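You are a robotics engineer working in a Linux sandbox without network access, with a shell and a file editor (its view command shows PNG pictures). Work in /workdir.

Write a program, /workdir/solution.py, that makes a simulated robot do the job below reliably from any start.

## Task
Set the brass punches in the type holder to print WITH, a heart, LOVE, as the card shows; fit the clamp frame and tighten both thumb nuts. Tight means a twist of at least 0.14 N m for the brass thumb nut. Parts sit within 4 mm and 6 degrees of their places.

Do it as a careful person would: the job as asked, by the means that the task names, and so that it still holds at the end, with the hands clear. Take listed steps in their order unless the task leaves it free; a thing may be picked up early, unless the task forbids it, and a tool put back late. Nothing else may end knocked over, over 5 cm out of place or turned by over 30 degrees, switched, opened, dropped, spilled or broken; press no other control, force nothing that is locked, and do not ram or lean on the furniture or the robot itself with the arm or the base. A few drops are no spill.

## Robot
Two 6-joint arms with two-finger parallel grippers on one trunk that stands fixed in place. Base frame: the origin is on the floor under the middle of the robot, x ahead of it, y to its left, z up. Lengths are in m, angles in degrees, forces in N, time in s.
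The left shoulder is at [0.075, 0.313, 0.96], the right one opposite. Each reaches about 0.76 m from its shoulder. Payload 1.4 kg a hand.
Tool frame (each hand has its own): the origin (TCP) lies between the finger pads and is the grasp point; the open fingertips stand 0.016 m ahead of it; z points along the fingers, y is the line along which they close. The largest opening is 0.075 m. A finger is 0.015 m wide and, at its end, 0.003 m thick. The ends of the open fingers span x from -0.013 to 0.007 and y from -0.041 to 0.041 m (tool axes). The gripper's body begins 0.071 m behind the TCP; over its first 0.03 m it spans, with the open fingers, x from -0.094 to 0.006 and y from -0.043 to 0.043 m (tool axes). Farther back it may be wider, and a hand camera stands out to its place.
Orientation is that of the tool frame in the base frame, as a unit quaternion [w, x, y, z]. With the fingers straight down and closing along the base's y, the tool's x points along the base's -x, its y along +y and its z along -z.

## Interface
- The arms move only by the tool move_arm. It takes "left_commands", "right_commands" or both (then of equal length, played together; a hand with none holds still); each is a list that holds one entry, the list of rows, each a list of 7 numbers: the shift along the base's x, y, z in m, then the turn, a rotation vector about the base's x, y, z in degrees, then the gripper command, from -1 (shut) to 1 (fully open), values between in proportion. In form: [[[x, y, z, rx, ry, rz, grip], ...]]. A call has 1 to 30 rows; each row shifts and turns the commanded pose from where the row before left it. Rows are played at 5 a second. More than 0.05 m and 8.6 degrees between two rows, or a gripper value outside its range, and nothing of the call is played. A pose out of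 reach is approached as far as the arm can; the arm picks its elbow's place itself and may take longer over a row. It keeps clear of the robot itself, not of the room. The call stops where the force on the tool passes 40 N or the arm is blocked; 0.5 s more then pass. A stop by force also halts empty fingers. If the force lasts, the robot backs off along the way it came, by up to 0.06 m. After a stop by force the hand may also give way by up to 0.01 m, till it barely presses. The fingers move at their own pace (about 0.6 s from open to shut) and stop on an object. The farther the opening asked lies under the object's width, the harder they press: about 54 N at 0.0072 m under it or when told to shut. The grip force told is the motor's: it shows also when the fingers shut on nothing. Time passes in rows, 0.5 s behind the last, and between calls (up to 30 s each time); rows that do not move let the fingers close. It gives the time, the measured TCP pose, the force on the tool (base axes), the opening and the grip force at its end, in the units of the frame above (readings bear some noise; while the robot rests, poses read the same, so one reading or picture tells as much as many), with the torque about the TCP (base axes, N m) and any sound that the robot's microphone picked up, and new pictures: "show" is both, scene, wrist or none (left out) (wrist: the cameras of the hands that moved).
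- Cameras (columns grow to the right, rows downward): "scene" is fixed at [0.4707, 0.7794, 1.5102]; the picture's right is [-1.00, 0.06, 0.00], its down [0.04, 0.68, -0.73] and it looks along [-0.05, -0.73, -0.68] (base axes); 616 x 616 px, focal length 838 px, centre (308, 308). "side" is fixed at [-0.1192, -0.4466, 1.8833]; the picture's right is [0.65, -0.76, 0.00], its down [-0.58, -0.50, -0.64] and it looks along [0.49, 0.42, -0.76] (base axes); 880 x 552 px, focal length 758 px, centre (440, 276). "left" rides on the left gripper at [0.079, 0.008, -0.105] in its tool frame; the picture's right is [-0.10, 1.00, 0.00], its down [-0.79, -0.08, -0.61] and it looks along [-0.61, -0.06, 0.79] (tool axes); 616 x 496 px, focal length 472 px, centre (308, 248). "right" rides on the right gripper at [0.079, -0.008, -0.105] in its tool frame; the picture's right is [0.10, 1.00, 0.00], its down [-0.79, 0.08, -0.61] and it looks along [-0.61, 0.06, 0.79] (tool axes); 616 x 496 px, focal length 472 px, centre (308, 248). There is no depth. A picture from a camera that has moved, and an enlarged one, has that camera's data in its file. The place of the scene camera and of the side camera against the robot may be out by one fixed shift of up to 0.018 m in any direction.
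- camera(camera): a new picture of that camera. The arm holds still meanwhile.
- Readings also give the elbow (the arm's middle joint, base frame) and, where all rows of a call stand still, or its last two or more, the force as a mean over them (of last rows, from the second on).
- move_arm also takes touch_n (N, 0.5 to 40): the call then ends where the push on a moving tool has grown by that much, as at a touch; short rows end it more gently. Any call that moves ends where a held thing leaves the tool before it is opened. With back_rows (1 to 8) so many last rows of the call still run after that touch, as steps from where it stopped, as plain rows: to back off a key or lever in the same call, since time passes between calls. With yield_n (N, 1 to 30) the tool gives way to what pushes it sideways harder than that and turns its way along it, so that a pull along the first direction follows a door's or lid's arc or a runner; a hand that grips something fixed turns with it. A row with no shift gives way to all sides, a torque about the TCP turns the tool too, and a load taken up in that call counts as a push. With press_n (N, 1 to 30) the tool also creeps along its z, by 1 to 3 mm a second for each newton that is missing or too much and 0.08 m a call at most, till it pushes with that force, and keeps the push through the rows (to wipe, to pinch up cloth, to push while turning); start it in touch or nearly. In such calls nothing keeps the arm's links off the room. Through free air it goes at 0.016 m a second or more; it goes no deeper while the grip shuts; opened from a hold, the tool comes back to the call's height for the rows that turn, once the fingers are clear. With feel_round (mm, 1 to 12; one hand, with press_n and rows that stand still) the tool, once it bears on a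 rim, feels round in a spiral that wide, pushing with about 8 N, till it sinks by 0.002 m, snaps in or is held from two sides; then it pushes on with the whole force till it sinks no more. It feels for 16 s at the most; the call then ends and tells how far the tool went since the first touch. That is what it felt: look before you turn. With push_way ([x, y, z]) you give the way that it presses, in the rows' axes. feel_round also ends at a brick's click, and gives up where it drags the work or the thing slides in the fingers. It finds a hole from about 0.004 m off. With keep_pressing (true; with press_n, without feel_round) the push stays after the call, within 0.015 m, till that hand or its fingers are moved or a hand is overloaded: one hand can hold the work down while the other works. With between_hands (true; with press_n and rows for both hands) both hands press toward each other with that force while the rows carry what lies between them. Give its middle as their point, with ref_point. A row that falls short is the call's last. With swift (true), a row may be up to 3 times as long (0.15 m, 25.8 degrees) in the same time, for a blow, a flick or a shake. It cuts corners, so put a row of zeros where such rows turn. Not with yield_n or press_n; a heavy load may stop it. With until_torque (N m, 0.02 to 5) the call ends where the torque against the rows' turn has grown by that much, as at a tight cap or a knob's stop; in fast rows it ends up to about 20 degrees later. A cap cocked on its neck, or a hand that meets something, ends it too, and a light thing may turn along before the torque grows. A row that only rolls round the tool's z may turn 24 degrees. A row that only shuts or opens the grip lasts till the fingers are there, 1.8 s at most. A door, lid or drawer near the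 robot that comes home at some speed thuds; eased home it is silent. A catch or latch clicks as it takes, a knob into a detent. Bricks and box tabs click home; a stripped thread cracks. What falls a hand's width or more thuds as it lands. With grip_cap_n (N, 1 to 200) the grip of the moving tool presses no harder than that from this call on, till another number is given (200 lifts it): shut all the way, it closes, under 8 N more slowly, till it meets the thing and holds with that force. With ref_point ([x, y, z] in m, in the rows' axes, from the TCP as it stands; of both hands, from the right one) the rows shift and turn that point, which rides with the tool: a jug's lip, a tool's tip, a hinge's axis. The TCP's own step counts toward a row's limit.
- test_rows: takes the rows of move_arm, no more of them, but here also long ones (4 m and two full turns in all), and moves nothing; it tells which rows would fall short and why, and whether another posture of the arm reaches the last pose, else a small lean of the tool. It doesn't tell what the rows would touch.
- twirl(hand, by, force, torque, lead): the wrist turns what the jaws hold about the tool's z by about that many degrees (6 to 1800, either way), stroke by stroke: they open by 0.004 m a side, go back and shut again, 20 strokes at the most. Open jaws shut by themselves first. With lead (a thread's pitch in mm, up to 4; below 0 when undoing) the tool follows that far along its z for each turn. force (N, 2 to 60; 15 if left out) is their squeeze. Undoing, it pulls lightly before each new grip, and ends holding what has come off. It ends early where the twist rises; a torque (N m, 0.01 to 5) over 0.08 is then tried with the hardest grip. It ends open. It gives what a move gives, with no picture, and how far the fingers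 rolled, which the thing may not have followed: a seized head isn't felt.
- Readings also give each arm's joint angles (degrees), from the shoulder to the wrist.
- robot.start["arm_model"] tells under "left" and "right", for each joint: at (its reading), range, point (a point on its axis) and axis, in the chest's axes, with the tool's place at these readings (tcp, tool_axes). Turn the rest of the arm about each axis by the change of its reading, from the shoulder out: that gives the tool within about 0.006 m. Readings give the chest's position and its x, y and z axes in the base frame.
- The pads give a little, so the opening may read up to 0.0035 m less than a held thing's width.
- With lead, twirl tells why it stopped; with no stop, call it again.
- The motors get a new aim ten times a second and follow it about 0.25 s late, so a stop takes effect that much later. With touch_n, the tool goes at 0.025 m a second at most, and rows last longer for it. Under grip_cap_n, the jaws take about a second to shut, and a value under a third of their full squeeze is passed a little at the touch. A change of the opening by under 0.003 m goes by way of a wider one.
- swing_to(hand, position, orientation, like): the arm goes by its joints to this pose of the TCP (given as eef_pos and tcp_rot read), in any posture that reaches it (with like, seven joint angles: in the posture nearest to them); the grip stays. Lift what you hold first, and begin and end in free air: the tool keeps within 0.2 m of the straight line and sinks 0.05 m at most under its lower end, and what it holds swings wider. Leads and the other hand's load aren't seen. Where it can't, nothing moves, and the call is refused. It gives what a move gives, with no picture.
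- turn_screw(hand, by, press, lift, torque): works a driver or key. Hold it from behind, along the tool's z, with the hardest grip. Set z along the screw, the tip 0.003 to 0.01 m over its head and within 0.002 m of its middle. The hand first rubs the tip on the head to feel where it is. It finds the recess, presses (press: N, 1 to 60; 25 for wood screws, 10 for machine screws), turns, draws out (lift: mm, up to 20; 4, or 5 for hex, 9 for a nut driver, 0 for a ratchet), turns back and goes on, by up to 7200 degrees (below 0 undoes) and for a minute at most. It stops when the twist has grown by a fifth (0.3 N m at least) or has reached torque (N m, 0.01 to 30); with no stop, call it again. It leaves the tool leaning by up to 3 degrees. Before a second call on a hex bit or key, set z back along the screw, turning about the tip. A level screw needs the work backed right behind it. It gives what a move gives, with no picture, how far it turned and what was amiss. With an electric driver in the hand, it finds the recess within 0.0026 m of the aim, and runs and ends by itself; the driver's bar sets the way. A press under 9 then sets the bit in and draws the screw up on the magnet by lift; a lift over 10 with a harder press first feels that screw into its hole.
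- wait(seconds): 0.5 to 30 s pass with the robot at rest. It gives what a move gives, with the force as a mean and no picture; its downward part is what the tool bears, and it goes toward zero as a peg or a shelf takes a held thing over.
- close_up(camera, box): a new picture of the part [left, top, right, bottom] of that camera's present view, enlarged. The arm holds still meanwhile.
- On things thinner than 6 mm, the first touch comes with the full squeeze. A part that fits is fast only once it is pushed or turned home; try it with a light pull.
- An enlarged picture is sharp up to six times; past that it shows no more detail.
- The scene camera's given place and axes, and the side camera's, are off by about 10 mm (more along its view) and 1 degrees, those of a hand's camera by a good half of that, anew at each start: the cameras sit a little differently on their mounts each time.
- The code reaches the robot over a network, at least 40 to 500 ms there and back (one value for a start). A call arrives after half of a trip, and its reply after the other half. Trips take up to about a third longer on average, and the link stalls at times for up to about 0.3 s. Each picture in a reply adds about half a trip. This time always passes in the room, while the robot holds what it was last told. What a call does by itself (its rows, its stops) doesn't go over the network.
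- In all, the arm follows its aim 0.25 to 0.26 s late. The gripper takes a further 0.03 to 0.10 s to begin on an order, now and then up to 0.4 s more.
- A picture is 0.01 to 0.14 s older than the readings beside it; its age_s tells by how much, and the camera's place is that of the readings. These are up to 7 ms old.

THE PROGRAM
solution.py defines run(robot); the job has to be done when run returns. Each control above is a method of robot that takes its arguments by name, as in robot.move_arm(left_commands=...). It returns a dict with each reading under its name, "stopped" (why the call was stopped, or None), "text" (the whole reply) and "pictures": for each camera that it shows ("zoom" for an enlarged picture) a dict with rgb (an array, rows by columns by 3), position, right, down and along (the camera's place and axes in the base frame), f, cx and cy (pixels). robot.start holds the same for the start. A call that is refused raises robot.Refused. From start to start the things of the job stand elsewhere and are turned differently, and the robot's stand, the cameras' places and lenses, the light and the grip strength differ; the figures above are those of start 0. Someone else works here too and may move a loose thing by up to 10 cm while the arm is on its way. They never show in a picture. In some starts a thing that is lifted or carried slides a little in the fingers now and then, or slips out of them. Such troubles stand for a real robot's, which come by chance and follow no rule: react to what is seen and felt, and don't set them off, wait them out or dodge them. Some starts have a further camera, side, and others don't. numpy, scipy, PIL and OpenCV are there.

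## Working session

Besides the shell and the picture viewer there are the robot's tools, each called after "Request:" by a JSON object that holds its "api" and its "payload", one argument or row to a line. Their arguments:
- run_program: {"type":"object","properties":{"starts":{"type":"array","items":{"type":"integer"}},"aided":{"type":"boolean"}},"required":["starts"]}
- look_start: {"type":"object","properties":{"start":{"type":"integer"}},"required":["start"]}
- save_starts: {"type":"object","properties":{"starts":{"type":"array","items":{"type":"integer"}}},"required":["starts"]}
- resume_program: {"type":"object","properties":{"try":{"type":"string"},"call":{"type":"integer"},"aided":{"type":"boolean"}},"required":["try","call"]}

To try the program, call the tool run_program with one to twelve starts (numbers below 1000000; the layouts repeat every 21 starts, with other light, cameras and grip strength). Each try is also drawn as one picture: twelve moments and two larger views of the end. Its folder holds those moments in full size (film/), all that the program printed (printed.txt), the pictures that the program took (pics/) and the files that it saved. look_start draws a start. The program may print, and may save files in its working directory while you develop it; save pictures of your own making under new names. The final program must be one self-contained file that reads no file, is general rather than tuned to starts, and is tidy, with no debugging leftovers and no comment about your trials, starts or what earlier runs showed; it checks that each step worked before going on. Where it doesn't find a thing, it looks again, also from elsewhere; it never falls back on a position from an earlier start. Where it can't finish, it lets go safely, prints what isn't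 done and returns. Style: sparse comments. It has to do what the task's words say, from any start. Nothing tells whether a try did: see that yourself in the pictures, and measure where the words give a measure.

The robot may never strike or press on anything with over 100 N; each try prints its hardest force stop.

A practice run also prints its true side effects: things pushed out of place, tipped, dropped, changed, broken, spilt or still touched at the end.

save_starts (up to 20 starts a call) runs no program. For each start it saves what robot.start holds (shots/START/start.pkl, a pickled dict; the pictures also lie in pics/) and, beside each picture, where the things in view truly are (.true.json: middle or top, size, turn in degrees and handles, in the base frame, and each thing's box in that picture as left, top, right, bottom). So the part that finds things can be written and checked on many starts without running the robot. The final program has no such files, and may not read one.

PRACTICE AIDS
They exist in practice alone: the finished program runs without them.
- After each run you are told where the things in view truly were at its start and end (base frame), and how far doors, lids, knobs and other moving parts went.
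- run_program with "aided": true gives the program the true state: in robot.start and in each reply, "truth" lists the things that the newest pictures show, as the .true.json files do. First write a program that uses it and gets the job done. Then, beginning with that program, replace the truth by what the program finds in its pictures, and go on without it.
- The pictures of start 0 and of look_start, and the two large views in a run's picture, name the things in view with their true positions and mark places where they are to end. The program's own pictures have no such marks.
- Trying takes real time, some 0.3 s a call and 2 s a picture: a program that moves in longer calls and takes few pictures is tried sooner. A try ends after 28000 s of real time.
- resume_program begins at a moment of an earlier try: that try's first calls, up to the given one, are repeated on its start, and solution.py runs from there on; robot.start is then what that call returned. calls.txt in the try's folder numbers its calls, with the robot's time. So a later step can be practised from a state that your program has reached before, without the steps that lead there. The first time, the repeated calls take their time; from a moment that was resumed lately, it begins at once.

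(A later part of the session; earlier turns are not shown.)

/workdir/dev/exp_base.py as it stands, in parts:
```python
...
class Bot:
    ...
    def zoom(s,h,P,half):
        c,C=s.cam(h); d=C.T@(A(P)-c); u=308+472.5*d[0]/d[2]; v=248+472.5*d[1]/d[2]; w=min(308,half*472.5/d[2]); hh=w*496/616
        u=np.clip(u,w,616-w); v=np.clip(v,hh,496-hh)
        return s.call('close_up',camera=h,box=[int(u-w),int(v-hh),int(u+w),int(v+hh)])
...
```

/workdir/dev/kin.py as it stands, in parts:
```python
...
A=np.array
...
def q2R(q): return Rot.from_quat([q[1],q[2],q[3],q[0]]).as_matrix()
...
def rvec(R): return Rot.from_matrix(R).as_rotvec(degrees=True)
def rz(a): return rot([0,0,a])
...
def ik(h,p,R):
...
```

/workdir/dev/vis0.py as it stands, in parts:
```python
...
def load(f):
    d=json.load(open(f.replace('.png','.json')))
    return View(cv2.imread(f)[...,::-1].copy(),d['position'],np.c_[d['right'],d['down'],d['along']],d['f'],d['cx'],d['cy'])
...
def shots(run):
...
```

```bash
cd /workdir && cat dev/vis0.py dev/m_punch.py dev/m7.py; cat tools_list.py mont.py
```

```text
import cv2, json, pickle, glob
from kin import *
class View:
    def __init__(s,rgb,pos,axes,f,cx,cy):
        s.rgb,s.pos,s.axes,s.f,s.c=rgb,A(pos,float),A(axes,float),f,A([cx-.5,cy-.5])
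        u,_,vt=np.linalg.svd(s.axes); s.axes=u@vt
        s.lab=cv2.GaussianBlur(cv2.cvtColor(rgb.astype(np.float32)/255,cv2.COLOR_RGB2Lab),(0,0),.7)
        s.mask=np.ones(rgb.shape[:2],np.uint8)
    def project(s,P):
        d=(P-s.pos)@s.axes
        return s.c+s.f*d[...,:2]/d[...,2:]
    def ray(s,uv):
        uv=np.asarray(uv,float)
        return np.concatenate([(uv-s.c)/s.f,np.ones(uv.shape[:-1]+(1,))],-1)@s.axes.T
    def onplane(s,uv,z):
        r=s.ray(uv); return s.pos+r*((z-s.pos[2])/r[...,2:])
def load(f):
    d=json.load(open(f.replace('.png','.json')))
    return View(cv2.imread(f)[...,::-1].copy(),d['position'],np.c_[d['right'],d['down'],d['along']],d['f'],d['cx'],d['cy'])
def loop(pts): return [(A(pts[i],float),A(pts[(i+1)%len(pts)],float)) for i in range(len(pts))]
def rect(a,b,z): return loop([(-a,-b,z),(a,-b,z),(a,b,z),(-a,b,z)])
def posts(a,b,z0,z1): return [(A([i*a,j*b,z0]),A([i*a,j*b,z1])) for i in(-1,1) for j in(-1,1)]
def ring(x,r,z,n=16): return loop([(x+r*np.cos(t),r*np.sin(t),z) for t in np.arange(n)*2*np.pi/n])
def samples(segs,counts):
    P,T,I=[],[],[]
    for k,((a,b),n) in enumerate(zip(segs,counts)):
        t=(np.arange(n)+.5)/n; P.append(a+np.outer(t,b-a)); T.append(np.tile(unit(b-a),(n,1))); I+=[k]*n
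    return np.vstack(P),np.vstack(T),A(I)
def hidden(P,eye,boxes):
    d=eye-P; d=np.where(abs(d)<1e-9,1e-9,d); out=np.zeros(len(P),bool)
    for lo,hi in boxes:
        a,b=(A(lo)+1e-4-P)/d,(A(hi)-1e-4-P)/d
        t0,t1=np.minimum(a,b).max(1),np.maximum(a,b).min(1)
        out|=(t1>np.maximum(t0,0))&(t0<1)
    return out
def search(v,uv,n,r,tw=2):
    s=np.arange(-r-1,r+2); t=np.c_[-n[:,1],n[:,0]]
    prof=0
    for k in range(-tw,tw+1):
        g=(uv[:,None]+s[None,:,None]*n[:,None]+k*t[:,None]).astype(np.float32)
        prof=prof+cv2.remap(v.lab,g[...,0],g[...,1],cv2.INTER_LINEAR,borderMode=cv2.BORDER_REPLICATE)/(2*tw+1)
    m=np.linalg.norm(prof[:,2:]-prof[:,:-2],axis=2)/2
    pk=(m[:,1:-1]>=m[:,:-2])&(m[:,1:-1]>m[:,2:])
    ss=s[2:-2]; mm=m[:,1:-1]
    sc=pk*mm/(mm+2.5)*np.exp(-.5*(ss/(.6*r))**2)
    j=sc.argmax(1); i=np.arange(len(uv))
    a,b,c=m[i,j],m[i,j+1],m[i,j+2]
    off=ss[j]+np.clip(.5*(a-c)/np.minimum(a-2*b+c,-1e-6),-.5,.5)
    return off,np.where(sc[i,j]>0,b*b/(b*b+1.5**2),0)
def measure(v,P,T,boxes,R,t,r):
    ok=~hidden(P,R.T@(v.pos-t),boxes)
    W=P@R.T+t; uv=v.project(W); d=v.project(W+1e-4*T@R.T)-uv; n=np.c_[d[:,1],-d[:,0]]; n/=np.linalg.norm(n,axis=1)[:,None]+1e-12
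    H,Wd=v.mask.shape
    ok&=(uv[:,0]>2)&(uv[:,1]>2)&(uv[:,0]<Wd-3)&(uv[:,1]<H-3)
    ok[ok]&=v.mask[uv[ok,1].astype(int),uv[ok,0].astype(int)]>0
    i=np.flatnonzero(ok); off,w=search(v,uv[i],n[i],r)
    return i,uv[i]+off[:,None]*n[i],n[i],w
def fitpose(v,P,T,boxes,R,t,ranges):
    for r in ranges:
        i,q,n,w=measure(v,P,T,boxes,R,t,r)
        for _ in range(4):
            W=P[i]@R.T+t; e=((q-v.project(W))*n).sum(1)
            d=(W-v.pos)@v.axes
            g=np.c_[n,-(n*d[:,:2]).sum(1)/d[:,2]]*(v.f/d[:,2:])@v.axes.T
            J=np.c_[g,np.cross(W-t,g)]
            ww=w/(1+(e/max(.6,r*.2))**2)**2
            x=np.linalg.solve(J.T@(J*ww[:,None])+np.diag([1e4]*3+[30]*3),J.T@(ww*e))
            t=t+x[:3]; R=rot(np.degrees(x[3:]))@R
    return R,t,float((w*(abs(e)<1.2)).mean())
def coarse(v,P,T,boxes,R,t,reach,yaws,blur=2):
    lab=cv2.GaussianBlur(v.lab,(0,0),1); gx,gy=cv2.Sobel(lab,cv2.CV_32F,1,0)/8,cv2.Sobel(lab,cv2.CV_32F,0,1)/8
    a,b,m=(gx*gx-gy*gy).sum(2),(2*gx*gy).sum(2),(gx*gx+gy*gy).sum(2)
    F=cv2.GaussianBlur(np.dstack([a,b])/(m+2)[...,None]*v.mask[...,None],(0,0),blur).astype(np.float32)
    st=blur*np.linalg.norm(t-v.pos)/v.f; g=np.arange(-reach,reach+1e-9,st); D=np.stack(np.meshgrid(g,g,[0]),-1).reshape(-1,3)
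    best=(-9,)
    for y in yaws:
        Ry=rz(y)@R; ok=~hidden(P,Ry.T@(v.pos-t),boxes); W=P[ok]@Ry.T+t
        d=v.project(W+1e-4*T[ok]@Ry.T)-v.project(W); an=2*np.arctan2(d[:,0],-d[:,1])
        uv=v.project(W[None]+D[:,None]).astype(np.float32)
        s=cv2.remap(F,uv[...,0],uv[...,1],cv2.INTER_NEAREST)
        sc=(s[...,0]*np.cos(an)+s[...,1]*np.sin(an)).mean(1); k=sc.argmax()
        if sc[k]>best[0]: best=(sc[k],Ry,t+D[k])
    return best[1:]
def draw(v,P,boxes,R,t,img=None,col=(255,0,255),S=1):
    img=cv2.resize(v.rgb,None,fx=S,fy=S,interpolation=cv2.INTER_CUBIC) if img is None else img
    ok=~hidden(P,R.T@(v.pos-t),boxes)
    for u in (v.project(P[ok]@R.T+t)+.5)*S-.5: cv2.circle(img,(int(round(u[0])),int(round(u[1]))),1 if S>1 else 0,col,-1)
    return img
def shots(run):
    log=pickle.load(open(run+'/log.pkl','rb')); fs=sorted(glob.glob(run+'/pics/*zoom.png'))
    names=[l.split(' ',2)[2].strip() for l in open(run+'/printed.txt') if l.startswith('SHOT')]
    calls=[c for c in log if c[0]=='close_up']
    known={}
    for c in log:
        for t in c[2].get('truth',[]): known.setdefault(t['name'],t)
    out=[]
    for f,n,c in zip(fs,names,calls):
        tr=[t for t in c[2].get('truth',[]) if t['name']==n] or [known[n]]
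        out.append((f,n,tr[0],c))
    return out
from vis0 import *
import sys; sys.path.insert(0,'.')
from mont import mont
from scipy.optimize import least_squares
def punch(w,fl,fh,bd,bh):
    a=w/2
    segs=rect(a,fl/2,0)+posts(a,fl/2,0,fh)+rect(a,bd/2,bh)+posts(a,bd/2,fh,bh)
    for s in(-1,1):
        segs+=[(A([-a,s*fl/2,fh]),A([a,s*fl/2,fh])),(A([-a,s*bd/2,fh]),A([a,s*bd/2,fh]))]+[(A([k*a,s*bd/2,fh]),A([k*a,s*fl/2,fh])) for k in(-1,1)]
    return segs,[((-a,-fl/2,0),(a,fl/2,fh)),((-a,-bd/2,0),(a,bd/2,bh))]
D=[.026,.005,.018,.022]
CN=[max(2,int(np.linalg.norm(a-b)/.001)) for a,b in punch(.015,*D)[0]]
if __name__=='__main__':
  obs=[];ims=[]
  for run in ('runs/006_start1','runs/006_start8','runs/006_start13'):
    for f,n,t,c in shots(run):
        if 'punch' not in n or t['tilt']>3: continue
        v=load(f); segs,bx=punch(t['size'][0],*D); P,T,I=samples(segs,CN)
        t0=A(t['centre'])-[0,0,.012]
        R,tt=coarse(v,P,T,bx,rz(t['yaw']),t0,.02,[-4,0,4],4)
        R,tt,q=fitpose(v,P,T,bx,R,tt,[12,8,6,4,3])
        print(run[-2:],n,round(q,2),np.round((tt-t0)*1e3,1),np.round(rvec(R@rz(-t['yaw'])),1))
        obs.append([v,n,t,R,tt,q,f])
        ims.append(draw(v,P,bx,R,tt)[100:400,150:470])
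  mont(ims,'v/a.png',6,1)
  pickle.dump([(o[6],o[1],o[2],o[3],o[4],o[5]) for o in obs],open('dev/punch_obs.pkl','wb'))
exec(open('dev/m5.py').read().split('ims=[]')[0])
ims=[]
for nm,fn,x0,z0 in(('type holder',holder2,[.024,.0144,.0685,.0135,.009,.100,.0295,.0016],.76),('clamp frame',lambda x,e:frame(x),[.022,.004,.0705,.010,.100,.0036],.772)):
    CN=[max(1,int(np.linalg.norm(a-b)/.001)) for a,b in fn(x0,A([1,1,1.]))[0]]
    def build(k,x):
        segs,bx=fn(x,k); P,T,_=samples(segs,CN); return P,T,bx
    obs=[];info=[]
    for run in ('runs/007_start8','runs/007_start10','runs/006_start1','runs/006_start8','runs/006_start13'):
        for f,n,t,c in shots(run):
            if n!=nm: continue
            v=load(f); t0=A([*t['centre'][:2],z0]); eye=rz(-t['yaw'])@(v.pos-t0); P,T,bx=build(eye,x0)
            bl=max(1.5,.0007*v.f/.2); best=None
            for dz in(-.01,0,.01):
                R,tt=coarse(v,P[::2],T[::2],bx,rz(t['yaw']),t0+[0,0,dz],.018,[-2,0,2],bl)
                R,tt,q=fitpose(v,P,T,bx,R,tt,[int(bl*k)+2 for k in(3,2,1.5,1,.5,.3)])
                if best is None or q>best[2]: best=R,tt,q
            R,tt,q=best
            if q>.5 and abs(rvec(R@rz(-t['yaw']))).max()<5: obs.append([v,R.T@(v.pos-tt),R,tt]); info.append((f,t,t0,q))
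    x,sd=jointfit(obs,build,x0,(10,8,8,6,6,4,4,3,2,2))
    print(nm,len(obs),np.round(x*1e3,2),np.round(sd*1e3,2),np.round([i[3] for i in info],2))
    for o in [o for o in obs if o[0].f>900][:3]: ims.append(draw(o[0],build(o[1],x)[0],build(o[1],x)[2],o[2],o[3],S=2))
    pickle.dump([(i[0],i[1],o[2],o[3]) for o,i in zip(obs,info)],open('dev/%s_obs.pkl'%nm.split()[1],'wb'))
mont(ims,'v/a.png',3,.5)
import json,glob,sys
for s in range(24):
    th={}
    for f in glob.glob(f'shots/{s}/pics/*.true.json'):
        for t in json.load(open(f))['things']:
            th[(t['name'],tuple(t['centre']))]=t
    print('---',s, 'side' if glob.glob(f'shots/{s}/pics/*side.png') else '', 'npunch',sum('punch' in k[0] for k in th))
    o=[]
    for k in sorted(th):
        t=th[k]
        if 'punch' in k[0]:
            if t['tilt']>0: o.append('%s t%d z%.3f'%(k[0].replace('letter ','').replace(' punch',''),t['tilt'],t['foot_top_z'][0]))
        else: o.append('%s %.2f,%.2f,%.3f y%d'%(k[0].split()[-1],*t['centre'],t['yaw']))
    P=[th[k]['centre'] for k in th if 'punch' in k[0]]
    print('   ','; '.join(o)); print('    punch x %.2f..%.2f y %.2f..%.2f'%(min(p[0] for p in P),max(p[0] for p in P),min(p[1] for p in P),max(p[1] for p in P)))
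import sys
from PIL import Image, ImageDraw
def mont(files,out,cols=3,scale=1.0,label=True):
    ims=[Image.open(f).convert('RGB') if isinstance(f,str) else Image.fromarray(f) for f in files]
    w=int(max(i.width for i in ims)*scale); h=int(max(i.height for i in ims)*scale)
    rows=(len(ims)+cols-1)//cols
    W=Image.new('RGB',(w*min(cols,len(ims)),h*rows))
    for k,i in enumerate(ims):
        i=i.resize((int(i.width*scale),int(i.height*scale)),Image.LANCZOS) if scale!=1 else i
        if label and isinstance(files[k],str): ImageDraw.Draw(i).text((2,2),files[k].split('/')[-1],fill=(255,0,255))
        W.paste(i,((k%cols)*w,(k//cols)*h))
    W.save(out)
if __name__=='__main__':
    mont(sys.argv[4:],sys.argv[1],int(sys.argv[2]),float(sys.argv[3]))
```

View /workdir/start0/pics/000_scene.png

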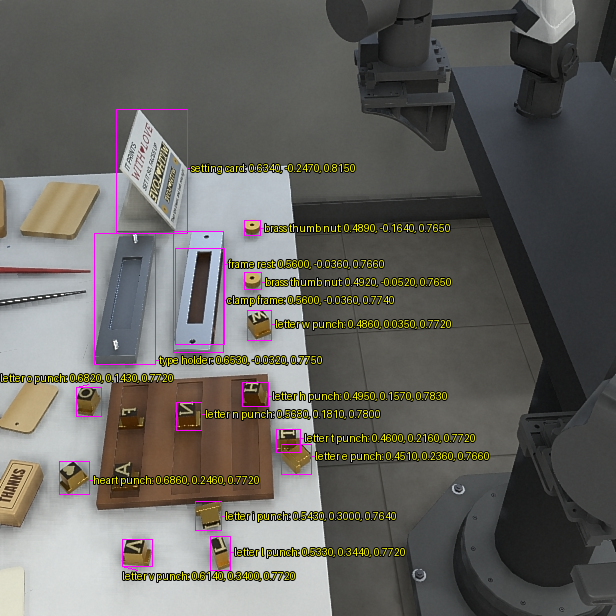

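View /workdir/v/scenes0.png

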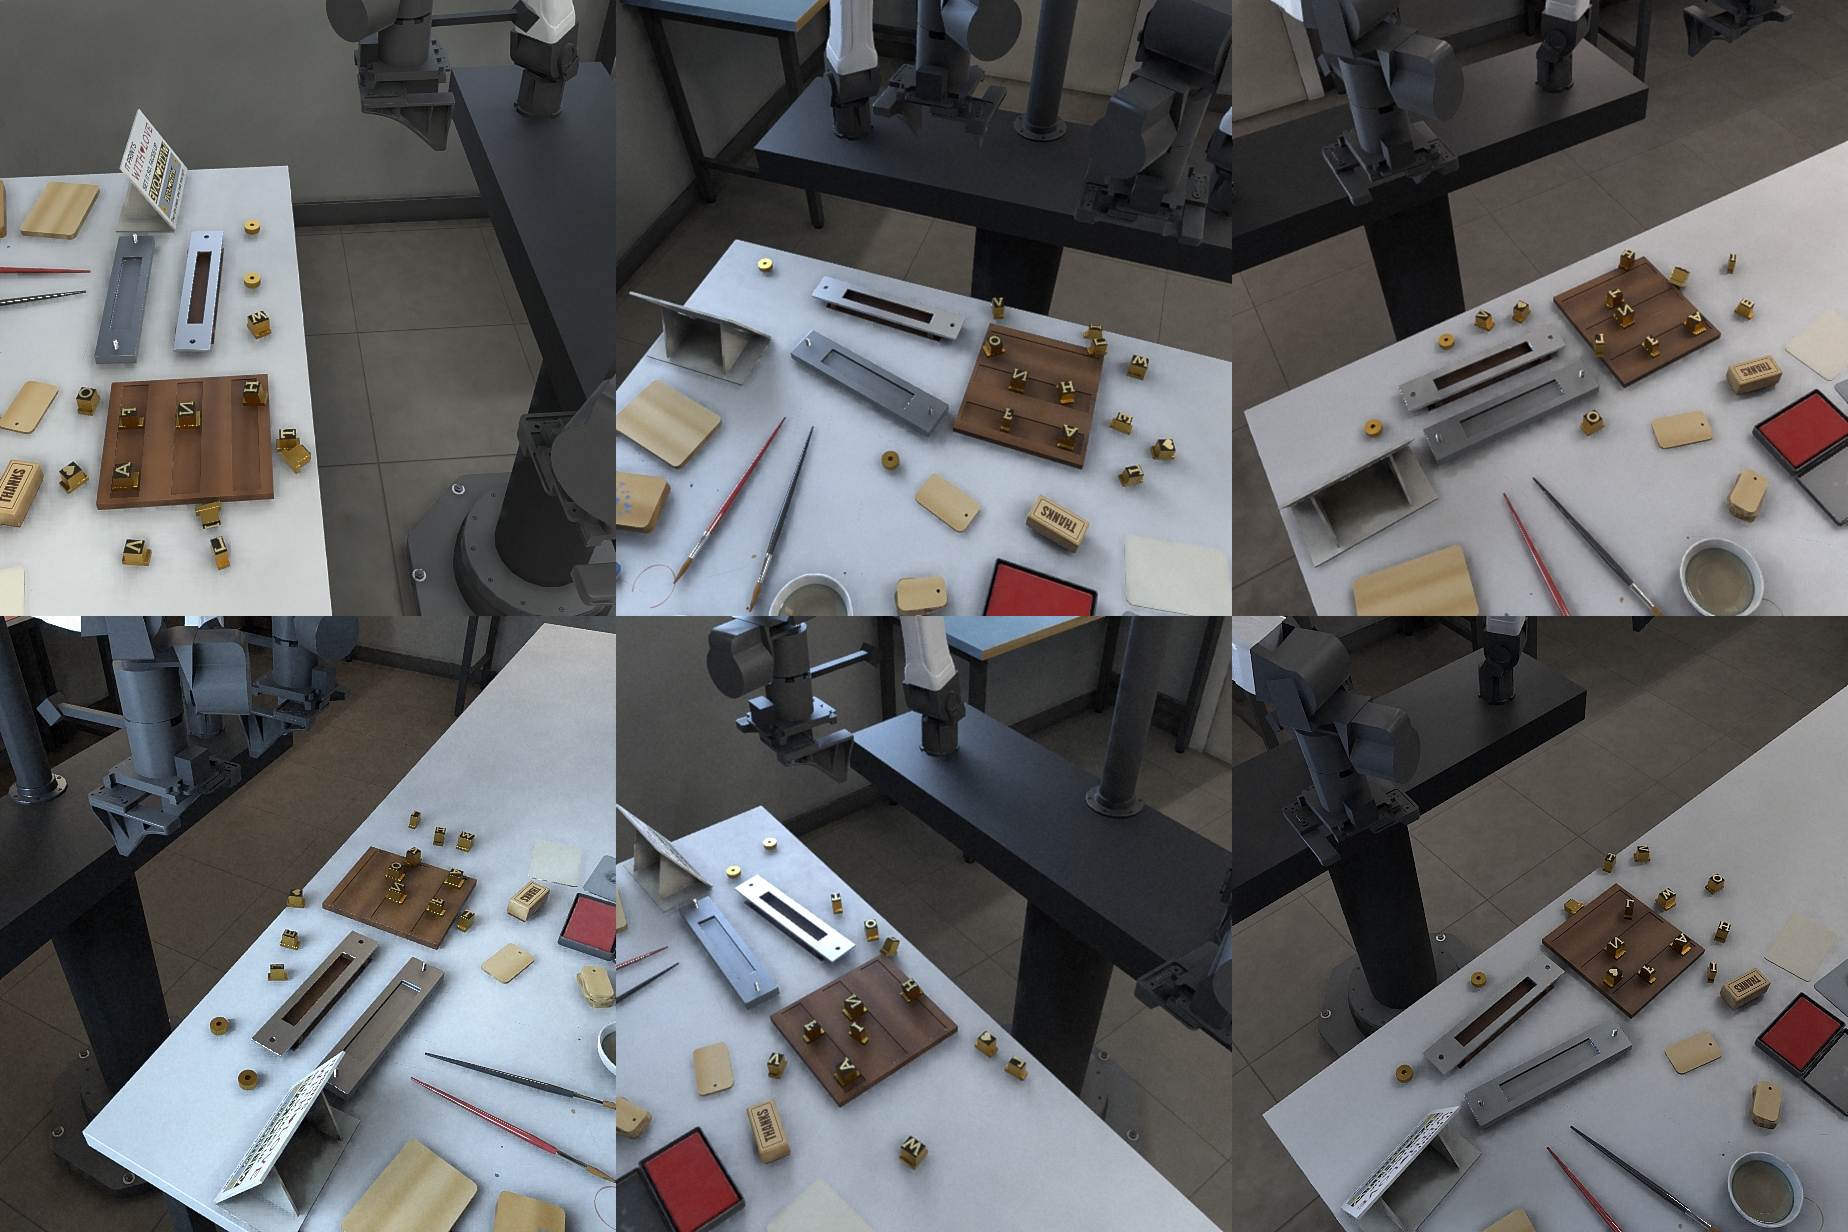

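```bash
cd /workdir && python tools_list.py | head -66; cat dev/m5.py | head -30; cat dev/glyph.py; cat dev/joint.py
```

```text
--- 0 side npunch 10
    nut 0.49,-0.16,0.765 y-24; nut 0.49,-0.05,0.765 y175; frame 0.56,-0.04,0.774 y-94; rest 0.56,-0.04,0.766 y-94; e t90 z0.760; h t9 z0.768; i t90 z0.760; card 0.63,-0.25,0.815 y-95; holder 0.65,-0.03,0.775 y-92
    punch x 0.45..0.69 y 0.04..0.34
--- 1 side npunch 11
    nut 0.32,-0.34,0.765 y-121; nut 0.57,-0.04,0.765 y-87; frame 0.35,-0.13,0.774 y-92; h t6 z0.768; board 0.42,0.10,0.765 y-90; holder 0.48,-0.11,0.775 y76
    punch x 0.30..0.50 y 0.02..0.27
--- 2 side npunch 10
    nut 0.42,-0.10,0.765 y-101; nut 0.50,-0.24,0.765 y-164; frame 0.49,-0.08,0.774 y-94; rest 0.49,-0.08,0.766 y-94; w t39 z0.760; card 0.58,-0.29,0.815 y-89; holder 0.57,-0.08,0.775 y-93
    punch x 0.42..0.64 y -0.04..0.33
--- 3 side npunch 10
    nut 0.43,-0.19,0.765 y-3; nut 0.50,-0.24,0.765 y107; frame 0.51,-0.08,0.774 y-95; rest 0.51,-0.08,0.766 y-95; board 0.52,0.15,0.765 y-90; holder 0.60,-0.09,0.775 y83
    punch x 0.39..0.62 y -0.08..0.34
--- 4 side npunch 10
    nut 0.38,-0.36,0.765 y-102; nut 0.46,-0.33,0.765 y176; frame 0.44,-0.17,0.774 y-81; rest 0.44,-0.17,0.766 y-81; e t35 z0.760; h t10 z0.768; card 0.54,-0.39,0.815 y-88; holder 0.55,-0.18,0.775 y-92
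    punch x 0.36..0.59 y -0.16..0.23
--- 5 side npunch 10
    nut 0.47,-0.10,0.765 y149; nut 0.51,-0.26,0.765 y171; frame 0.53,-0.11,0.774 y-88; rest 0.53,-0.11,0.766 y-88; e t90 z0.760; card 0.63,-0.34,0.815 y-82; holder 0.64,-0.12,0.775 y-104
    punch x 0.44..0.69 y 0.04..0.30
--- 6 side npunch 9
    nut 0.41,-0.42,0.765 y-17; nut 0.47,-0.39,0.765 y32; frame 0.48,-0.17,0.774 y-90; rest 0.48,-0.17,0.766 y-90; card 0.55,-0.39,0.815 y-90; holder 0.55,-0.18,0.775 y-86
    punch x 0.40..0.63 y -0.15..0.22
--- 7 side npunch 10
    nut 0.42,-0.09,0.765 y-24; nut 0.43,-0.39,0.765 y-77; frame 0.48,-0.12,0.774 y-93; rest 0.48,-0.12,0.766 y-93; h t90 z0.760; l t90 z0.760; o t7 z0.768; card 0.59,-0.34,0.815 y-90; holder 0.56,-0.14,0.775 y-95
    punch x 0.41..0.63 y -0.06..0.24
--- 8 side npunch 10
    nut 0.34,-0.23,0.765 y50; nut 0.55,0.02,0.765 y98; frame 0.38,-0.07,0.774 y-90; rest 0.38,-0.07,0.766 y-90; l t7 z0.768; board 0.42,0.15,0.765 y-90; holder 0.46,-0.08,0.775 y95
    punch x 0.31..0.50 y 0.03..0.35
--- 9 side npunch 11
    nut 0.44,-0.30,0.765 y133; nut 0.50,-0.26,0.765 y-146; frame 0.49,-0.11,0.774 y-91; h t8 z0.768; board 0.50,0.11,0.765 y-88; holder 0.57,-0.13,0.775 y-93
    punch x 0.39..0.64 y -0.12..0.29
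--- 10 side npunch 10
    nut 0.37,-0.07,0.765 y-41; nut 0.39,-0.27,0.765 y169; frame 0.44,-0.08,0.774 y-91; rest 0.44,-0.08,0.766 y-91; o t104 z0.755; board 0.47,0.15,0.765 y-90; holder 0.52,-0.07,0.775 y-90
    punch x 0.34..0.59 y -0.02..0.30
--- 11 side npunch 10
    nut 0.35,0.05,0.765 y58; nut 0.44,-0.18,0.765 y-68; frame 0.47,0.01,0.774 y-87; rest 0.47,0.01,0.766 y-87; heart t90 z0.760; board 0.47,0.25,0.765 y-90; holder 0.55,0.01,0.775 y-91
    punch x 0.35..0.59 y 0.04..0.43
--- 12 side npunch 10
    nut 0.42,-0.26,0.765 y47; nut 0.47,-0.33,0.765 y125; frame 0.48,-0.12,0.774 y-90; rest 0.48,-0.12,0.766 y-90; card 0.59,-0.34,0.815 y-90; holder 0.58,-0.13,0.775 y-90
    punch x 0.39..0.64 y -0.11..0.27
--- 13 side npunch 10
    nut 0.33,-0.34,0.765 y73; nut 0.36,-0.27,0.765 y67; frame 0.39,-0.08,0.774 y-91; rest 0.39,-0.08,0.766 y-91; l t29 z0.760; o t90 z0.760; v t90 z0.760; board 0.41,0.15,0.765 y-94; holder 0.48,-0.08,0.775 y-99
    punch x 0.32..0.54 y 0.03..0.33
--- 14 side npunch 10
    nut 0.39,-0.41,0.765 y92; nut 0.40,-0.35,0.765 y44; frame 0.45,-0.18,0.774 y-91; rest 0.45,-0.18,0.766 y-91; heart t7 z0.768; board 0.47,0.05,0.765 y-90; holder 0.53,-0.16,0.775 y-86
    punch x 0.35..0.58 y -0.14..0.21
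--- 15 side npunch 10
    nut 0.42,-0.24,0.765 y38; nut 0.48,-0.36,0.765 y80; frame 0.48,-0.12,0.774 y-88; rest 0.48,-0.12,0.766 y-88; heart t32 z0.760; e t90 z0.760; w t90 z0.760; board 0.52,0.10,0.765 y-90; holder 0.57,-0.12,0.775 y-94
    punch x 0.40..0.63 y -0.04..0.26
--- 16 side npunch 10
    nut 0.45,-0.22,0.765 y46; nut 0.46,-0.28,0.765 y-153; frame 0.48,-0.03,0.774 y-85; rest 0.48,-0.03,0.766 y-85; board 0.52,0.20,0.765 y-90; holder 0.59,-0.02,0.775 y-88
    punch x 0.41..0.63 y 0.03..0.39
--- 17 side npunch 10
    nut 0.47,-0.42,0.765 y-144; nut 0.51,-0.33,0.765 y8; frame 0.54,-0.17,0.774 y-96; rest 0.54,-0.17,0.766 y-96; v t90 z0.760; card 0.62,-0.40,0.815 y-92; holder 0.64,-0.19,0.775 y-86
    punch x 0.45..0.69 y -0.12..0.20
--- 18 side npunch 10
    nut 0.39,-0.35,0.765 y40; nut 0.58,-0.23,0.765 y-63; frame 0.43,-0.12,0.774 y-90; rest 0.43,-0.12,0.766 y-90; board 0.47,0.10,0.765 y-90; holder 0.53,-0.12,0.775 y-90
    punch x 0.34..0.58 y -0.06..0.28
--- 19 side npunch 10
    nut 0.34,-0.04,0.765 y54; nut 0.42,-0.22,0.765 y26; frame 0.43,-0.02,0.774 y-90; rest 0.43,-0.02,0.766 y-90; heart t90 z0.760; l t32 z0.760; board 0.48,0.20,0.765 y-98; holder 0.53,-0.02,0.775 y-90
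    punch x 0.37..0.60 y -0.03..0.33
--- 20 side npunch 10
    nut 0.39,-0.02,0.765 y77; nut 0.40,-0.12,0.765 y-44; frame 0.45,0.01,0.774 y-92; rest 0.45,0.01,0.766 y-92; e t90 z0.760; t t90 z0.760; board 0.47,0.25,0.765 y-90; holder 0.56,0.01,0.775 y-92
    punch x 0.35..0.59 y 0.14..0.42
--- 21 side npunch 9
    nut 0.49,-0.17,0.765 y-24; nut 0.49,-0.05,0.765 y175; frame 0.56,-0.04,0.774 y-94; e t90 z0.760; h t9 z0.768; i t90 z0.760; card 0.63,-0.25,0.815 y-95; holder 0.65,-0.03,0.775 y-92
    punch x 0.45..0.69 y 0.04..0.34
from m4 import *
def studsegs(sx,sz,ch,H,eye):
    segs=[]
    for s in(-1,1):
        d=unit([*(eye[:2]-[s*sx,0]),0]); n=A([-d[1],d[0],0]); c=A([s*sx,0,0])
        segs+=[(c+k*.003*n+[0,0,H],c+k*.003*n+[0,0,sz-ch]) for k in(-1,1)]
        an=np.radians(np.linspace(-80,80,7)); pts=[c+.003*(np.cos(a)*d+np.sin(a)*n)+[0,0,H] for a in an]; segs+=list(zip(pts[:-1],pts[1:]))
        segs+=ring(s*sx,.003-ch*.8,sz,10)
    return segs
def holder2(x,eye):
    L=.113; W,H,pl,pw,pz,sx,sz,ch=x
    segs=rect(L,W,H)+rect(L,W,0)+posts(L,W,0,H)+rect(pl,pw,H)+rect(pl,pw,pz)+posts(pl,pw,pz,H)+studsegs(sx,sz,ch,H,eye)
    bx=[((-L,-W,0),(L,W,pz)),((-L,-W,0),(L,-pw,H)),((-L,pw,0),(L,W,H)),((-L,-W,0),(-pl,W,H)),((pl,-W,0),(L,W,H))]
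    return segs,bx
ims=[]
for name,fn,x0,z0 in(('type holder',holder2,[.024,.0143,.0684,.0135,.0086,.097,.0293,.0014],.76),('clamp frame',lambda x,e:frame(x),[.022,.004,.0685,.0098,.097,.0036],.772)):
    CN=[max(1,int(np.linalg.norm(a-b)/.001)) for a,b in fn(x0,A([1,1,1.]))[0]]
    def build(k,x):
        segs,bx=fn(x,k); P,T,_=samples(segs,CN); return P,T,bx
    obs=[];info=[]
    for run in ('runs/007_start8','runs/007_start10','runs/006_start1','runs/006_start8','runs/006_start13'):
        for f,n,t,c in shots(run):
            if n!=name: continue
            v=load(f); t0=A([*t['centre'][:2],z0]); eye=rz(-t['yaw'])@(v.pos-t0); P,T,bx=build(eye,x0)
            bl=max(1.5,.0007*v.f/.2); best=None
            for dz in(-.01,0,.01):
                R,tt=coarse(v,P[::2],T[::2],bx,rz(t['yaw']),t0+[0,0,dz],.018,[-2,0,2],bl)
                R,tt,q=fitpose(v,P,T,bx,R,tt,[int(bl*k)+2 for k in(3,2,1.5,1,.5,.3)])
                if best is None or q>best[2]: best=R,tt,q
            R,tt,q=best
from vis0 import *
import sys; sys.path.insert(0,'.')
from mont import mont
O=pickle.load(open('dev/punch_obs3.pkl','rb'))
S=40; g=(np.arange(26*S)-13*S+.5)/S*1e-3; X,Y=np.meshgrid(g,-g)
W=dict(w=21.5,i=9,t=14,h=16.5,heart=15.8,l=12,o=17.5,v=15,e=13,a=18,n=19.5)
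acc={}
for f,n,R,t in O:
    v=load(f); k=n.split()[-2]
    uv=v.project(np.stack([X,Y,0*X+.024],-1)@R.T+t).astype(np.float32); L=cv2.remap(v.lab,uv[...,0],uv[...,1],cv2.INTER_LINEAR)
    ins=(abs(X)<W[k]/2e3-.0002)&(abs(Y)<.0078); b=L[...,2]+.3*L[...,0]; lo,hi=np.percentile(b[ins],[10,92])
    acc.setdefault(k,[]).append(np.clip((b-lo)/(hi-lo),0,1)*ins)
ims=[]
for k,a in acc.items():
    m=np.mean(a,0); bw=(m>.5).astype(np.uint8); nl,lb,st,_=cv2.connectedComponentsWithStats(bw); bw=(lb==1+st[1:,4].argmax()).astype(np.uint8)
    cs,_=cv2.findContours(bw,cv2.RETR_CCOMP,cv2.CHAIN_APPROX_NONE)
    im=cv2.cvtColor((m*255).astype(np.uint8),cv2.COLOR_GRAY2RGB)
    out=[]
    for c in cs:
        if len(c)<100: continue
        p=cv2.approxPolyDP(c,4 if k in('o','heart') else 8,True); cv2.polylines(im,[p],True,(255,0,0),3); p=p[:,0]
        out.append([(int(round(((x+.5)/S-13)*10)),int(round((13-(y+.5)/S)*10))) for x,y in p])
    print(k,out); ims.append(im[180:-180])
mont(ims,'v/a.png',4,.4)
from vis0 import *
def jointfit(obs,build,x0,iters=(4,3,2,2),prior=None):
    "obs: list of [view,key,R,t]; build(key,x)->(P,T,boxes)"
    x=A(x0,float); n=len(x)
    for r in iters:
        M=[]
        for v,k,R,t in obs:
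            P,T,bx=build(k,x); M.append(measure(v,P,T,bx,R,t,r))
        for _ in range(3):
            N=n+6*len(obs); H=np.zeros((N,N)); g=np.zeros(N); es=[]
            for j,((v,k,R,t),(i,q,nn,w)) in enumerate(zip(obs,M)):
                P=build(k,x)[0][i]; W=P@R.T+t; e=((q-v.project(W))*nn).sum(1)
                d=(W-v.pos)@v.axes
                G=np.c_[nn,-(nn*d[:,:2]).sum(1)/d[:,2]]*(v.f/d[:,2:])@v.axes.T
                Jx=np.stack([(((build(k,x+1e-5*np.eye(n)[a])[0][i]-P)@R.T)*G).sum(1)/1e-5 for a in range(n)],1)
                J=np.c_[Jx,G,np.cross(W-t,G)]; ww=w/(1+(e/.7)**2)**2
                idx=np.r_[:n,n+6*j:n+6*j+6]
                H[np.ix_(idx,idx)]+=J.T@(J*ww[:,None]); g[idx]+=J.T@(ww*e); es.append(e[w>.5])
            H+=np.diag([1e4]*n+([1e4]*3+[10]*3)*len(obs))
            s=np.linalg.solve(H,g); x+=s[:n]
            for j,o in enumerate(obs):
                o[3]=o[3]+s[n+6*j:n+6*j+3]; o[2]=rot(np.degrees(s[n+6*j+3:n+6*j+6]))@o[2]
    print('median |e|',np.median(abs(np.concatenate(es))))
    return x,np.sqrt(np.diag(np.linalg.inv(H))[:n])
```

```bash
cd /workdir && ls runs/007_start8/pics | head -8; head -5 runs/007_start8/calls.txt; cat > dev/err.py <<'E'
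from vis0 import *
O=pickle.load(open('dev/punch_obs.pkl','rb'))
rows=[]
for f,n,t,R,tt,q in O:
    if q>.6: rows.append((f,n,rz(t['yaw']),A(t['centre'])-[0,0,.012],R,tt))
for nm,z0 in(('holder',.76),('frame',.772)):
    for f,t,R,tt in pickle.load(open('dev/%s_obs.pkl'%nm,'rb')):
        rows.append((f,nm,rz(t['yaw']),A([*t['centre'][:2],z0]),R,tt))
SH={}
out=[]
for f,n,R0,t0,R,tt in sorted(rows,key=lambda r:r[0]):
    run=f.split('/pics')[0]
    if run not in SH: SH[run]={s[0]:s[3] for s in shots(run)}
    c=SH[run][f]; h=c[1]['camera']; r=c[2]
    if h+'_eef_pos' not in r: print(r.keys()); break
    p,Rt=A(r[h+'_eef_pos']),q2R(r[h+'_tcp_rot'])
    E=R0@R.T; ptrue=E@(p-tt)+t0
    q=A(r[h+'_joint angles']); qt=ik(h,ptrue,E@Rt)
    out.append((run,h,q,p,Rt,E,ptrue,n))
    print(run[-6:],h[0],n[-12:].ljust(12),np.round(q).astype(int),'dp',np.round((ptrue-p)*1e3).astype(int),'rot',np.round(rvec(E),1),'dq',None if qt is None else np.round(qt-ik(h,p,Rt),1))
pickle.dump(out,open('dev/err.pkl','wb'))
E
python dev/err.py
```

```text
000_left.json
000_left.png
000_right.json
000_right.png
000_scene.json
000_scene.png
000_side.json
000_side.png
1 2.2 s move_arm
2 4.6 s move_arm
3 4.7 s camera
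4 7.6 s move_arm
5 7.6 s close_up
dict_keys(['stopped', 'text', '2.94 times; it has an f, cx and cy of its own', 'truth'])
```

```bash
cd /workdir && python - <<'E'
s=open('dev/err.py').read()
s=s.replace("if run not in SH: SH[run]={s[0]:s[3] for s in shots(run)}","""if run not in SH:
        log=pickle.load(open(run+'/log.pkl','rb')); fs=sorted(glob.glob(run+'/pics/*zoom.png')); L=[];last=None
        for c in log:
            if 'left_eef_pos' in c[2]: last=c[2]
            if c[0]=='close_up': L.append((c[0],c[1],last))
        SH[run]=dict(zip(fs,L))""")
open('dev/err.py','w').write(s)
E
python dev/err.py; ls runs/007_start8/pics | sed -n 9,16p
```

```text
start1 l heart punch  [  8  58   0  54  78  93 -16] dp [-3  0 12] rot [ 0.  -0.5  0.2] dq [ 0.  -2.   1.1  0.5  0.1  0.2]
start1 l tter t punch [ 18  58   0  53  74  98 -59] dp [0 5 9] rot [-0.1  0.3  0.1] dq [-0.7 -0.5 -1.   1.8 -0.2 -0.6]
start1 l tter w punch [15 34  0 96 61 90  0] dp [-4  1 13] rot [-0.3 -1.1 -0.2] dq [ 0.1 -3.1  1.4  0.7  0.1 -0.1]
start1 l tter e punch [12 56  0 56 77 90  0] dp [-3  0  9] rot [-0.1 -0.5  0.1] dq [ 0.1 -1.9  1.3  0.1  0.   0.2]
start1 l tter l punch [25 36  0 90 64 90  0] dp [-3  0  9] rot [ 0.5 -0.5  0. ] dq [ 0.4 -1.5  0.3  1.   0.5  0.5]
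start1 l tter i punch [ 30  31   0 100  59  90   0] dp [-3  1  9] rot [-0.  -0.6  0.1] dq [ 0.2 -2.   0.6  0.9  0.2  0.3]
start1 l tter a punch [ 29  55   0  56  73  98 -59] dp [0 2 8] rot [-0.2 -0.2 -0.5] dq [-0.2 -1.3  0.3  0.6 -0.  -0.8]
start1 l tter n punch [ 40  58   0  51  79  96 -40] dp [0 4 8] rot [-0.  -0.3 -0.3] dq [-0.2 -1.6  1.2  0.1  0.2 -0.6]
start1 l tter v punch [50 51  0 66 73 90  0] dp [0 4 6] rot [ 0.3 -0.4 -0.2] dq [-0.1 -1.3  0.9  0.3  0.6 -0.2]
start1 r holder       [24 44  0 59 72 90  0] dp [-10   9   0] rot [-2.8 -4.4 -0.3] dq [ 3.2 -4.7  7.9 -5.9  4.9  3. ]
start1 r holder       [21 61  0 32 88 85 -7] dp [-10   7  -2] rot [-3.3 -4.   0.3] dq [ 2.9 -8.3 15.5 -9.8  4.6  2.5]
start1 r holder       [ 36  50   0  60  72 100 -78] dp [ 3  2 -4] rot [ 0.5 -1.8 -0.1] dq [ 0.2 -0.8  2.4 -3.3  0.7  0.3]
start1 r frame        [30 40  0 73 77 90  0] dp [21 -1 -2] rot [0.7 9.1 1.6] dq [ -2.9  14.4 -21.9  15.3  -3.8  -5.6]
tart13 l tter t punch [-6 33  0 98 59 90 -1] dp [ 0 -4  8] rot [-0.5 -0.1  2.4] dq [-0.1 -0.9 -0.6  1.4 -0.9  2.2]
tart13 l tter i punch [-1 50  0 68 72 90  0] dp [ 0 -1  9] rot [-0.5  0.1  2.2] dq [-0.3 -0.4 -1.3  1.8 -0.8  1.7]
tart13 l tter e punch [ 18  63   0  42  78  99 -69] dp [-3  5  5] rot [-0.9  0.9  2.4] dq [-0.9  0.2 -1.9  2.4 -1.2  1.5]
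tart13 l tter a punch [ 21  59   0  50  80  97 -42] dp [-2  3  4] rot [0.1 0.9 2.4] dq [-0.5  1.  -2.6  2.7 -0.5  1.8]
tart13 l heart punch  [ 30  62   0  44  76 100 -79] dp [-2  7  7] rot [0.1 1.3 2.3] dq [-0.8  0.9 -3.3  3.8 -0.6  1.5]
tart13 l tter w punch [40 44  0 76 71 90  0] dp [-3  2  9] rot [0.5 0.2 2.3] dq [-0.2 -1.1 -0.1  1.6 -0.1  2. ]
tart13 l tter h punch [45 55  0 59 76 90  0] dp [0 4 3] rot [0.5 0.3 2.7] dq [-0.7 -0.4  0.2  0.7 -0.2  2. ]
tart13 r holder       [28 49  0 50 76 90  0] dp [-2  4  0] rot [ 3.   1.2 -1.2] dq [-0.7 -0.4  0.8 -0.8 -3.1  0.9]
tart13 r holder       [ 29  50   0  49  79  86 -59] dp [-5  1 -3] rot [ 2.7  1.6 -1.5] dq [-0.8 -1.   2.1 -1.  -3.1  0.9]
tart13 r holder       [ 27  60   0  32  87  86 -31] dp [-5  3 -1] rot [ 2.5  0.6 -1.4] dq [-0.4 -3.1  6.1 -3.6 -2.5  1.1]
tart13 r holder       [ 39  54   0  52  76  99 -78] dp [-8 -4 -7] rot [ 2.9  0.9 -2. ] dq [-0.7 -3.5  7.1 -4.6 -2.9  1.2]
tart13 r frame        [ 45  41   0  71  73  98 -58] dp [-13  -1   1] rot [ 1.4 -0.7 -1.3] dq [ 0.8 -3.6  5.3 -2.9 -0.6  2.1]
start8 l heart punch  [ 12  60   0  48  78  98 -50] dp [-6  4  4] rot [ 1.4 -1.2 -0. ] dq [ 0.2 -3.8  6.4 -3.4  1.6  0.3]
start8 l tter o punch [  8  28   0 105  57  90   0] dp [-5 -3  1] rot [ 1.4 -0.6  0.2] dq [ 1.3 -1.4  1.7 -0.7  1.2  1.7]
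start8 l tter i punch [ 9 47  0 73 70 90  0] dp [-6 -3  1] rot [ 1.8 -2.  -0.1] dq [ 1.3 -3.1  4.7 -3.2  1.9  1.6]
start8 l tter v punch [10 38  0 89 64 90  0] dp [-5 -2  0] rot [ 1.1 -1.5  0.6] dq [ 0.9 -2.1  3.1 -2.2  1.1  1.7]
start8 l tter a punch [ 22  57   0  52  77  98 -50] dp [-5  5  2] rot [-0.2 -1.8  0.3] dq [-0.2 -4.3  7.3 -4.7  0.5  0.1]
start8 l tter n punch [ 31  56   0  55  78  94 -24] dp [-5  2  0] rot [ 0.5 -1.6  0.2] dq [ 0.5 -3.1  5.5 -3.4  1.1  0.9]
start8 l tter h punch [36 38  0 90 62 90  0] dp [-5 -2 -1] rot [ 0.8 -0.7  0.3] dq [ 1.  -0.6  1.3 -0.7  0.8  1.4]
start8 l tter t punch [ 41  57   0  52  76  98 -59] dp [-3  5  4] rot [ 1.2 -2.6  0.9] dq [ 0.6 -2.7  4.7 -2.8  2.5  1.7]
start8 l tter w punch [48 53  0 63 75 90  0] dp [-7  0  1] rot [ 0.7 -2.6  0.5] dq [ 1.4 -2.8  4.5 -2.8  2.   2.3]
start8 r holder       [28 43  0 59 72 90  0] dp [-7 -6  8] rot [ 0.5 -0.9 -1.1] dq [-0.4 -4.   4.8 -1.8  0.   0.7]
start8 r holder       [ 29  44   0  59  75  86 -59] dp [  1 -10   7] rot [ 0.9 -0.6 -1.2] dq [-1.3 -2.2  2.2 -0.9 -0.5 -0.1]
start8 r holder       [17 53  0 54 76 81 68] dp [-1  1 11] rot [-0.3  1.1 -1.1] dq [ 0.   0.8 -3.6  3.9 -0.1  1.1]
start8 r holder       [20 63  0 36 88 82 50] dp [ 7  0 13] rot [-0.8  4.2 -1.5] dq None
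start8 r frame        [36 47  0 60 78 90  0] dp [-10 -12   7] rot [ 2.8 -3.7 -0.8] dq [-0.7 -9.5 13.4 -8.6 -0.2  0.1]
start8 r frame        [ 47  40   0  73  72  98 -58] dp [ 2 -8 12] rot [ 1.2 -0.6 -1.5] dq [-1.2 -2.6  1.2  0.1 -0.4  0.3]
tart10 r holder       [ 18  52   0  58  66  81 -68] dp [ 5 -1 -9] rot [-1.   1.5  0.2] dq [-0.1  4.  -5.4  3.1  0.5 -0.3]
tart10 r holder       [ 42  63   0  40  64 117  64] dp [  1 -14 -10] rot [-1.4  1.7  0.4] dq [-1.3 -0.2  2.5 -0.9 -0.4 -1.9]
tart10 r holder       [15 58  0 48 71 94 57] dp [-3 -9 -9] rot [-0.9  1.6  0. ] dq [-0.8  0.8  0.4  0.4  0.4 -0.8]
tart10 r holder       [ 32  68   0  30  68  77 -40] dp [  5  -6 -12] rot [-1.7  1.6  0.2] dq None
tart10 r holder       [18 34  0 93 28 90  0] dp [  4  -7 -10] rot [-1.   1.9  0.2] dq [-0.9  2.7 -2.6  2.  -0.  -1.2]
tart10 r holder       [35 60  0 44 56 90  0] dp [  5  -8 -12] rot [-2.1  2.2  0.3] dq [ -0.8   6.4 -10.2   6.8   0.1  -1.2]
tart10 r holder       [27 44  0 51 75 90  0] dp [  5  -7 -10] rot [-1.3  1.8  0.2] dq [-0.9  3.2 -3.3  2.2  0.2 -1.1]
tart10 r frame        [ 21  34   0  90  53  81 -68] dp [ 5  0 -5] rot [-1.6  2.1  0.3] dq [ 0.1  3.8 -5.   3.8  0.8 -0.3]
tart10 r frame        [37 55  0 53 68 99 68] dp [ -2 -13 -11] rot [-1.2 -1.9  0.2] dq [-0.3 -3.6  9.1 -6.4  2.1 -0.7]
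tart10 r frame        [16 37  0 87 54 94 57] dp [ -6 -14  -9] rot [ 3.3 -2.1  1.7] dq [-2.8 -3.6  8.3 -7.8 -2.9 -4.3]
tart10 r frame        [ 38  49   0  65  55  80 -39] dp [  8 -10  -6] rot [-0.2  1.4  0.3] dq [-1.8  1.9 -2.1  1.9 -1.  -1.9]
tart10 r frame        [ 20  19   0 115  21  90   0] dp [  4  -5 -11] rot [-1.6 -0.6 -0.1] dq [-0.2  1.7  0.5 -2.2  1.5 -0.8]
tart10 r frame        [38 54  0 55 61 90  0] dp [ 6 -9 -7] rot [-1.8  1.5  0.3] dq [-1.   3.3 -4.4  3.4  0.3 -1.4]
start8 r holder       [ 39  56   0  51  69  81 -68] dp [  1 -11   8] rot [ 0.1 -2.2 -1.2] dq [-0.6 -4.5  6.7 -4.   1.4  0.5]
start8 r holder       [17 38  0 83 55 99 68] dp [-8  3  9] rot [ 0.5 -1.3 -1. ] dq [ 0.7 -3.4  3.5 -1.2  0.   1.8]
start8 r holder       [ 17  34   0  90  44  80 -40] dp [ -4 -12   8] rot [ 1.6 -0.3 -0.9] dq [-2.1 -2.7  2.5 -0.3 -1.7 -0.9]
start8 r holder       [38 36  0 90 29 89  0] dp [-10 -12   5] rot [ 0.6 -0.6 -0.7] dq [-0.4 -4.1  5.7 -2.5 -0.   0.3]
start8 r holder       [18 51  0 61 68 90  0] dp [-5 -6 10] rot [ 0.5 -1.  -1.5] dq [-0.7 -3.7  4.2 -1.6 -0.2  0.8]
start8 r holder       [29 27  0 80 64 90  0] dp [-9 -6  8] rot [ 0.5 -1.  -1.1] dq [-0.1 -3.7  3.6 -1.1  0.2  0.9]
start8 r frame        [ 26  23   0 106  47  81 -68] dp [  4 -13  13] rot [ 2.   1.5 -1.1] dq [-3.3 -0.9 -2.1  3.9 -2.5 -2.1]
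start8 r frame        [43 43  0 74 58 99 68] dp [-11  -1   5] rot [ 0.5 -4.1 -1. ] dq [ 1.9 -5.6  8.4 -5.6  2.8  2.7]
start8 r frame        [ 20  26   0 103  48  94  56] dp [-11  -3  10] rot [ 1.9 -3.4 -0.6] dq [-0.1 -6.4  6.6 -4.1 -0.6  0.5]
start8 r frame        [ 43  38   0  83  47  80 -40] dp [  1 -18  11] rot [ 1.4 -0.1 -1.1] dq [-2.2 -4.1  4.3 -1.1 -1.2 -0.9]
start8 r frame        [ 24   9   0 130  17  90   0] dp [-11  -6   5] rot [ 0.2 -3.  -1.3] dq [ 0.6 -5.2  5.4 -3.   1.8  1.2]
start8 r frame        [44 60  0 45 75 90  0] dp [-6 -6 10] rot [-0.5 -2.  -1.2] dq [ 0.5 -5.   7.  -3.1  1.8  1.6]
start8 r frame        [36 14  0 98 59 90  0] dp [-10  -6   9] rot [ 0.1 -1.6 -1.2] dq [ 0.6 -4.   2.7 -0.1  1.1  1.6]
003_scene.json
003_scene.png
005_zoom.json
005_zoom.png
008_zoom.json
008_zoom.png
010_zoom.json
010_zoom.png
```

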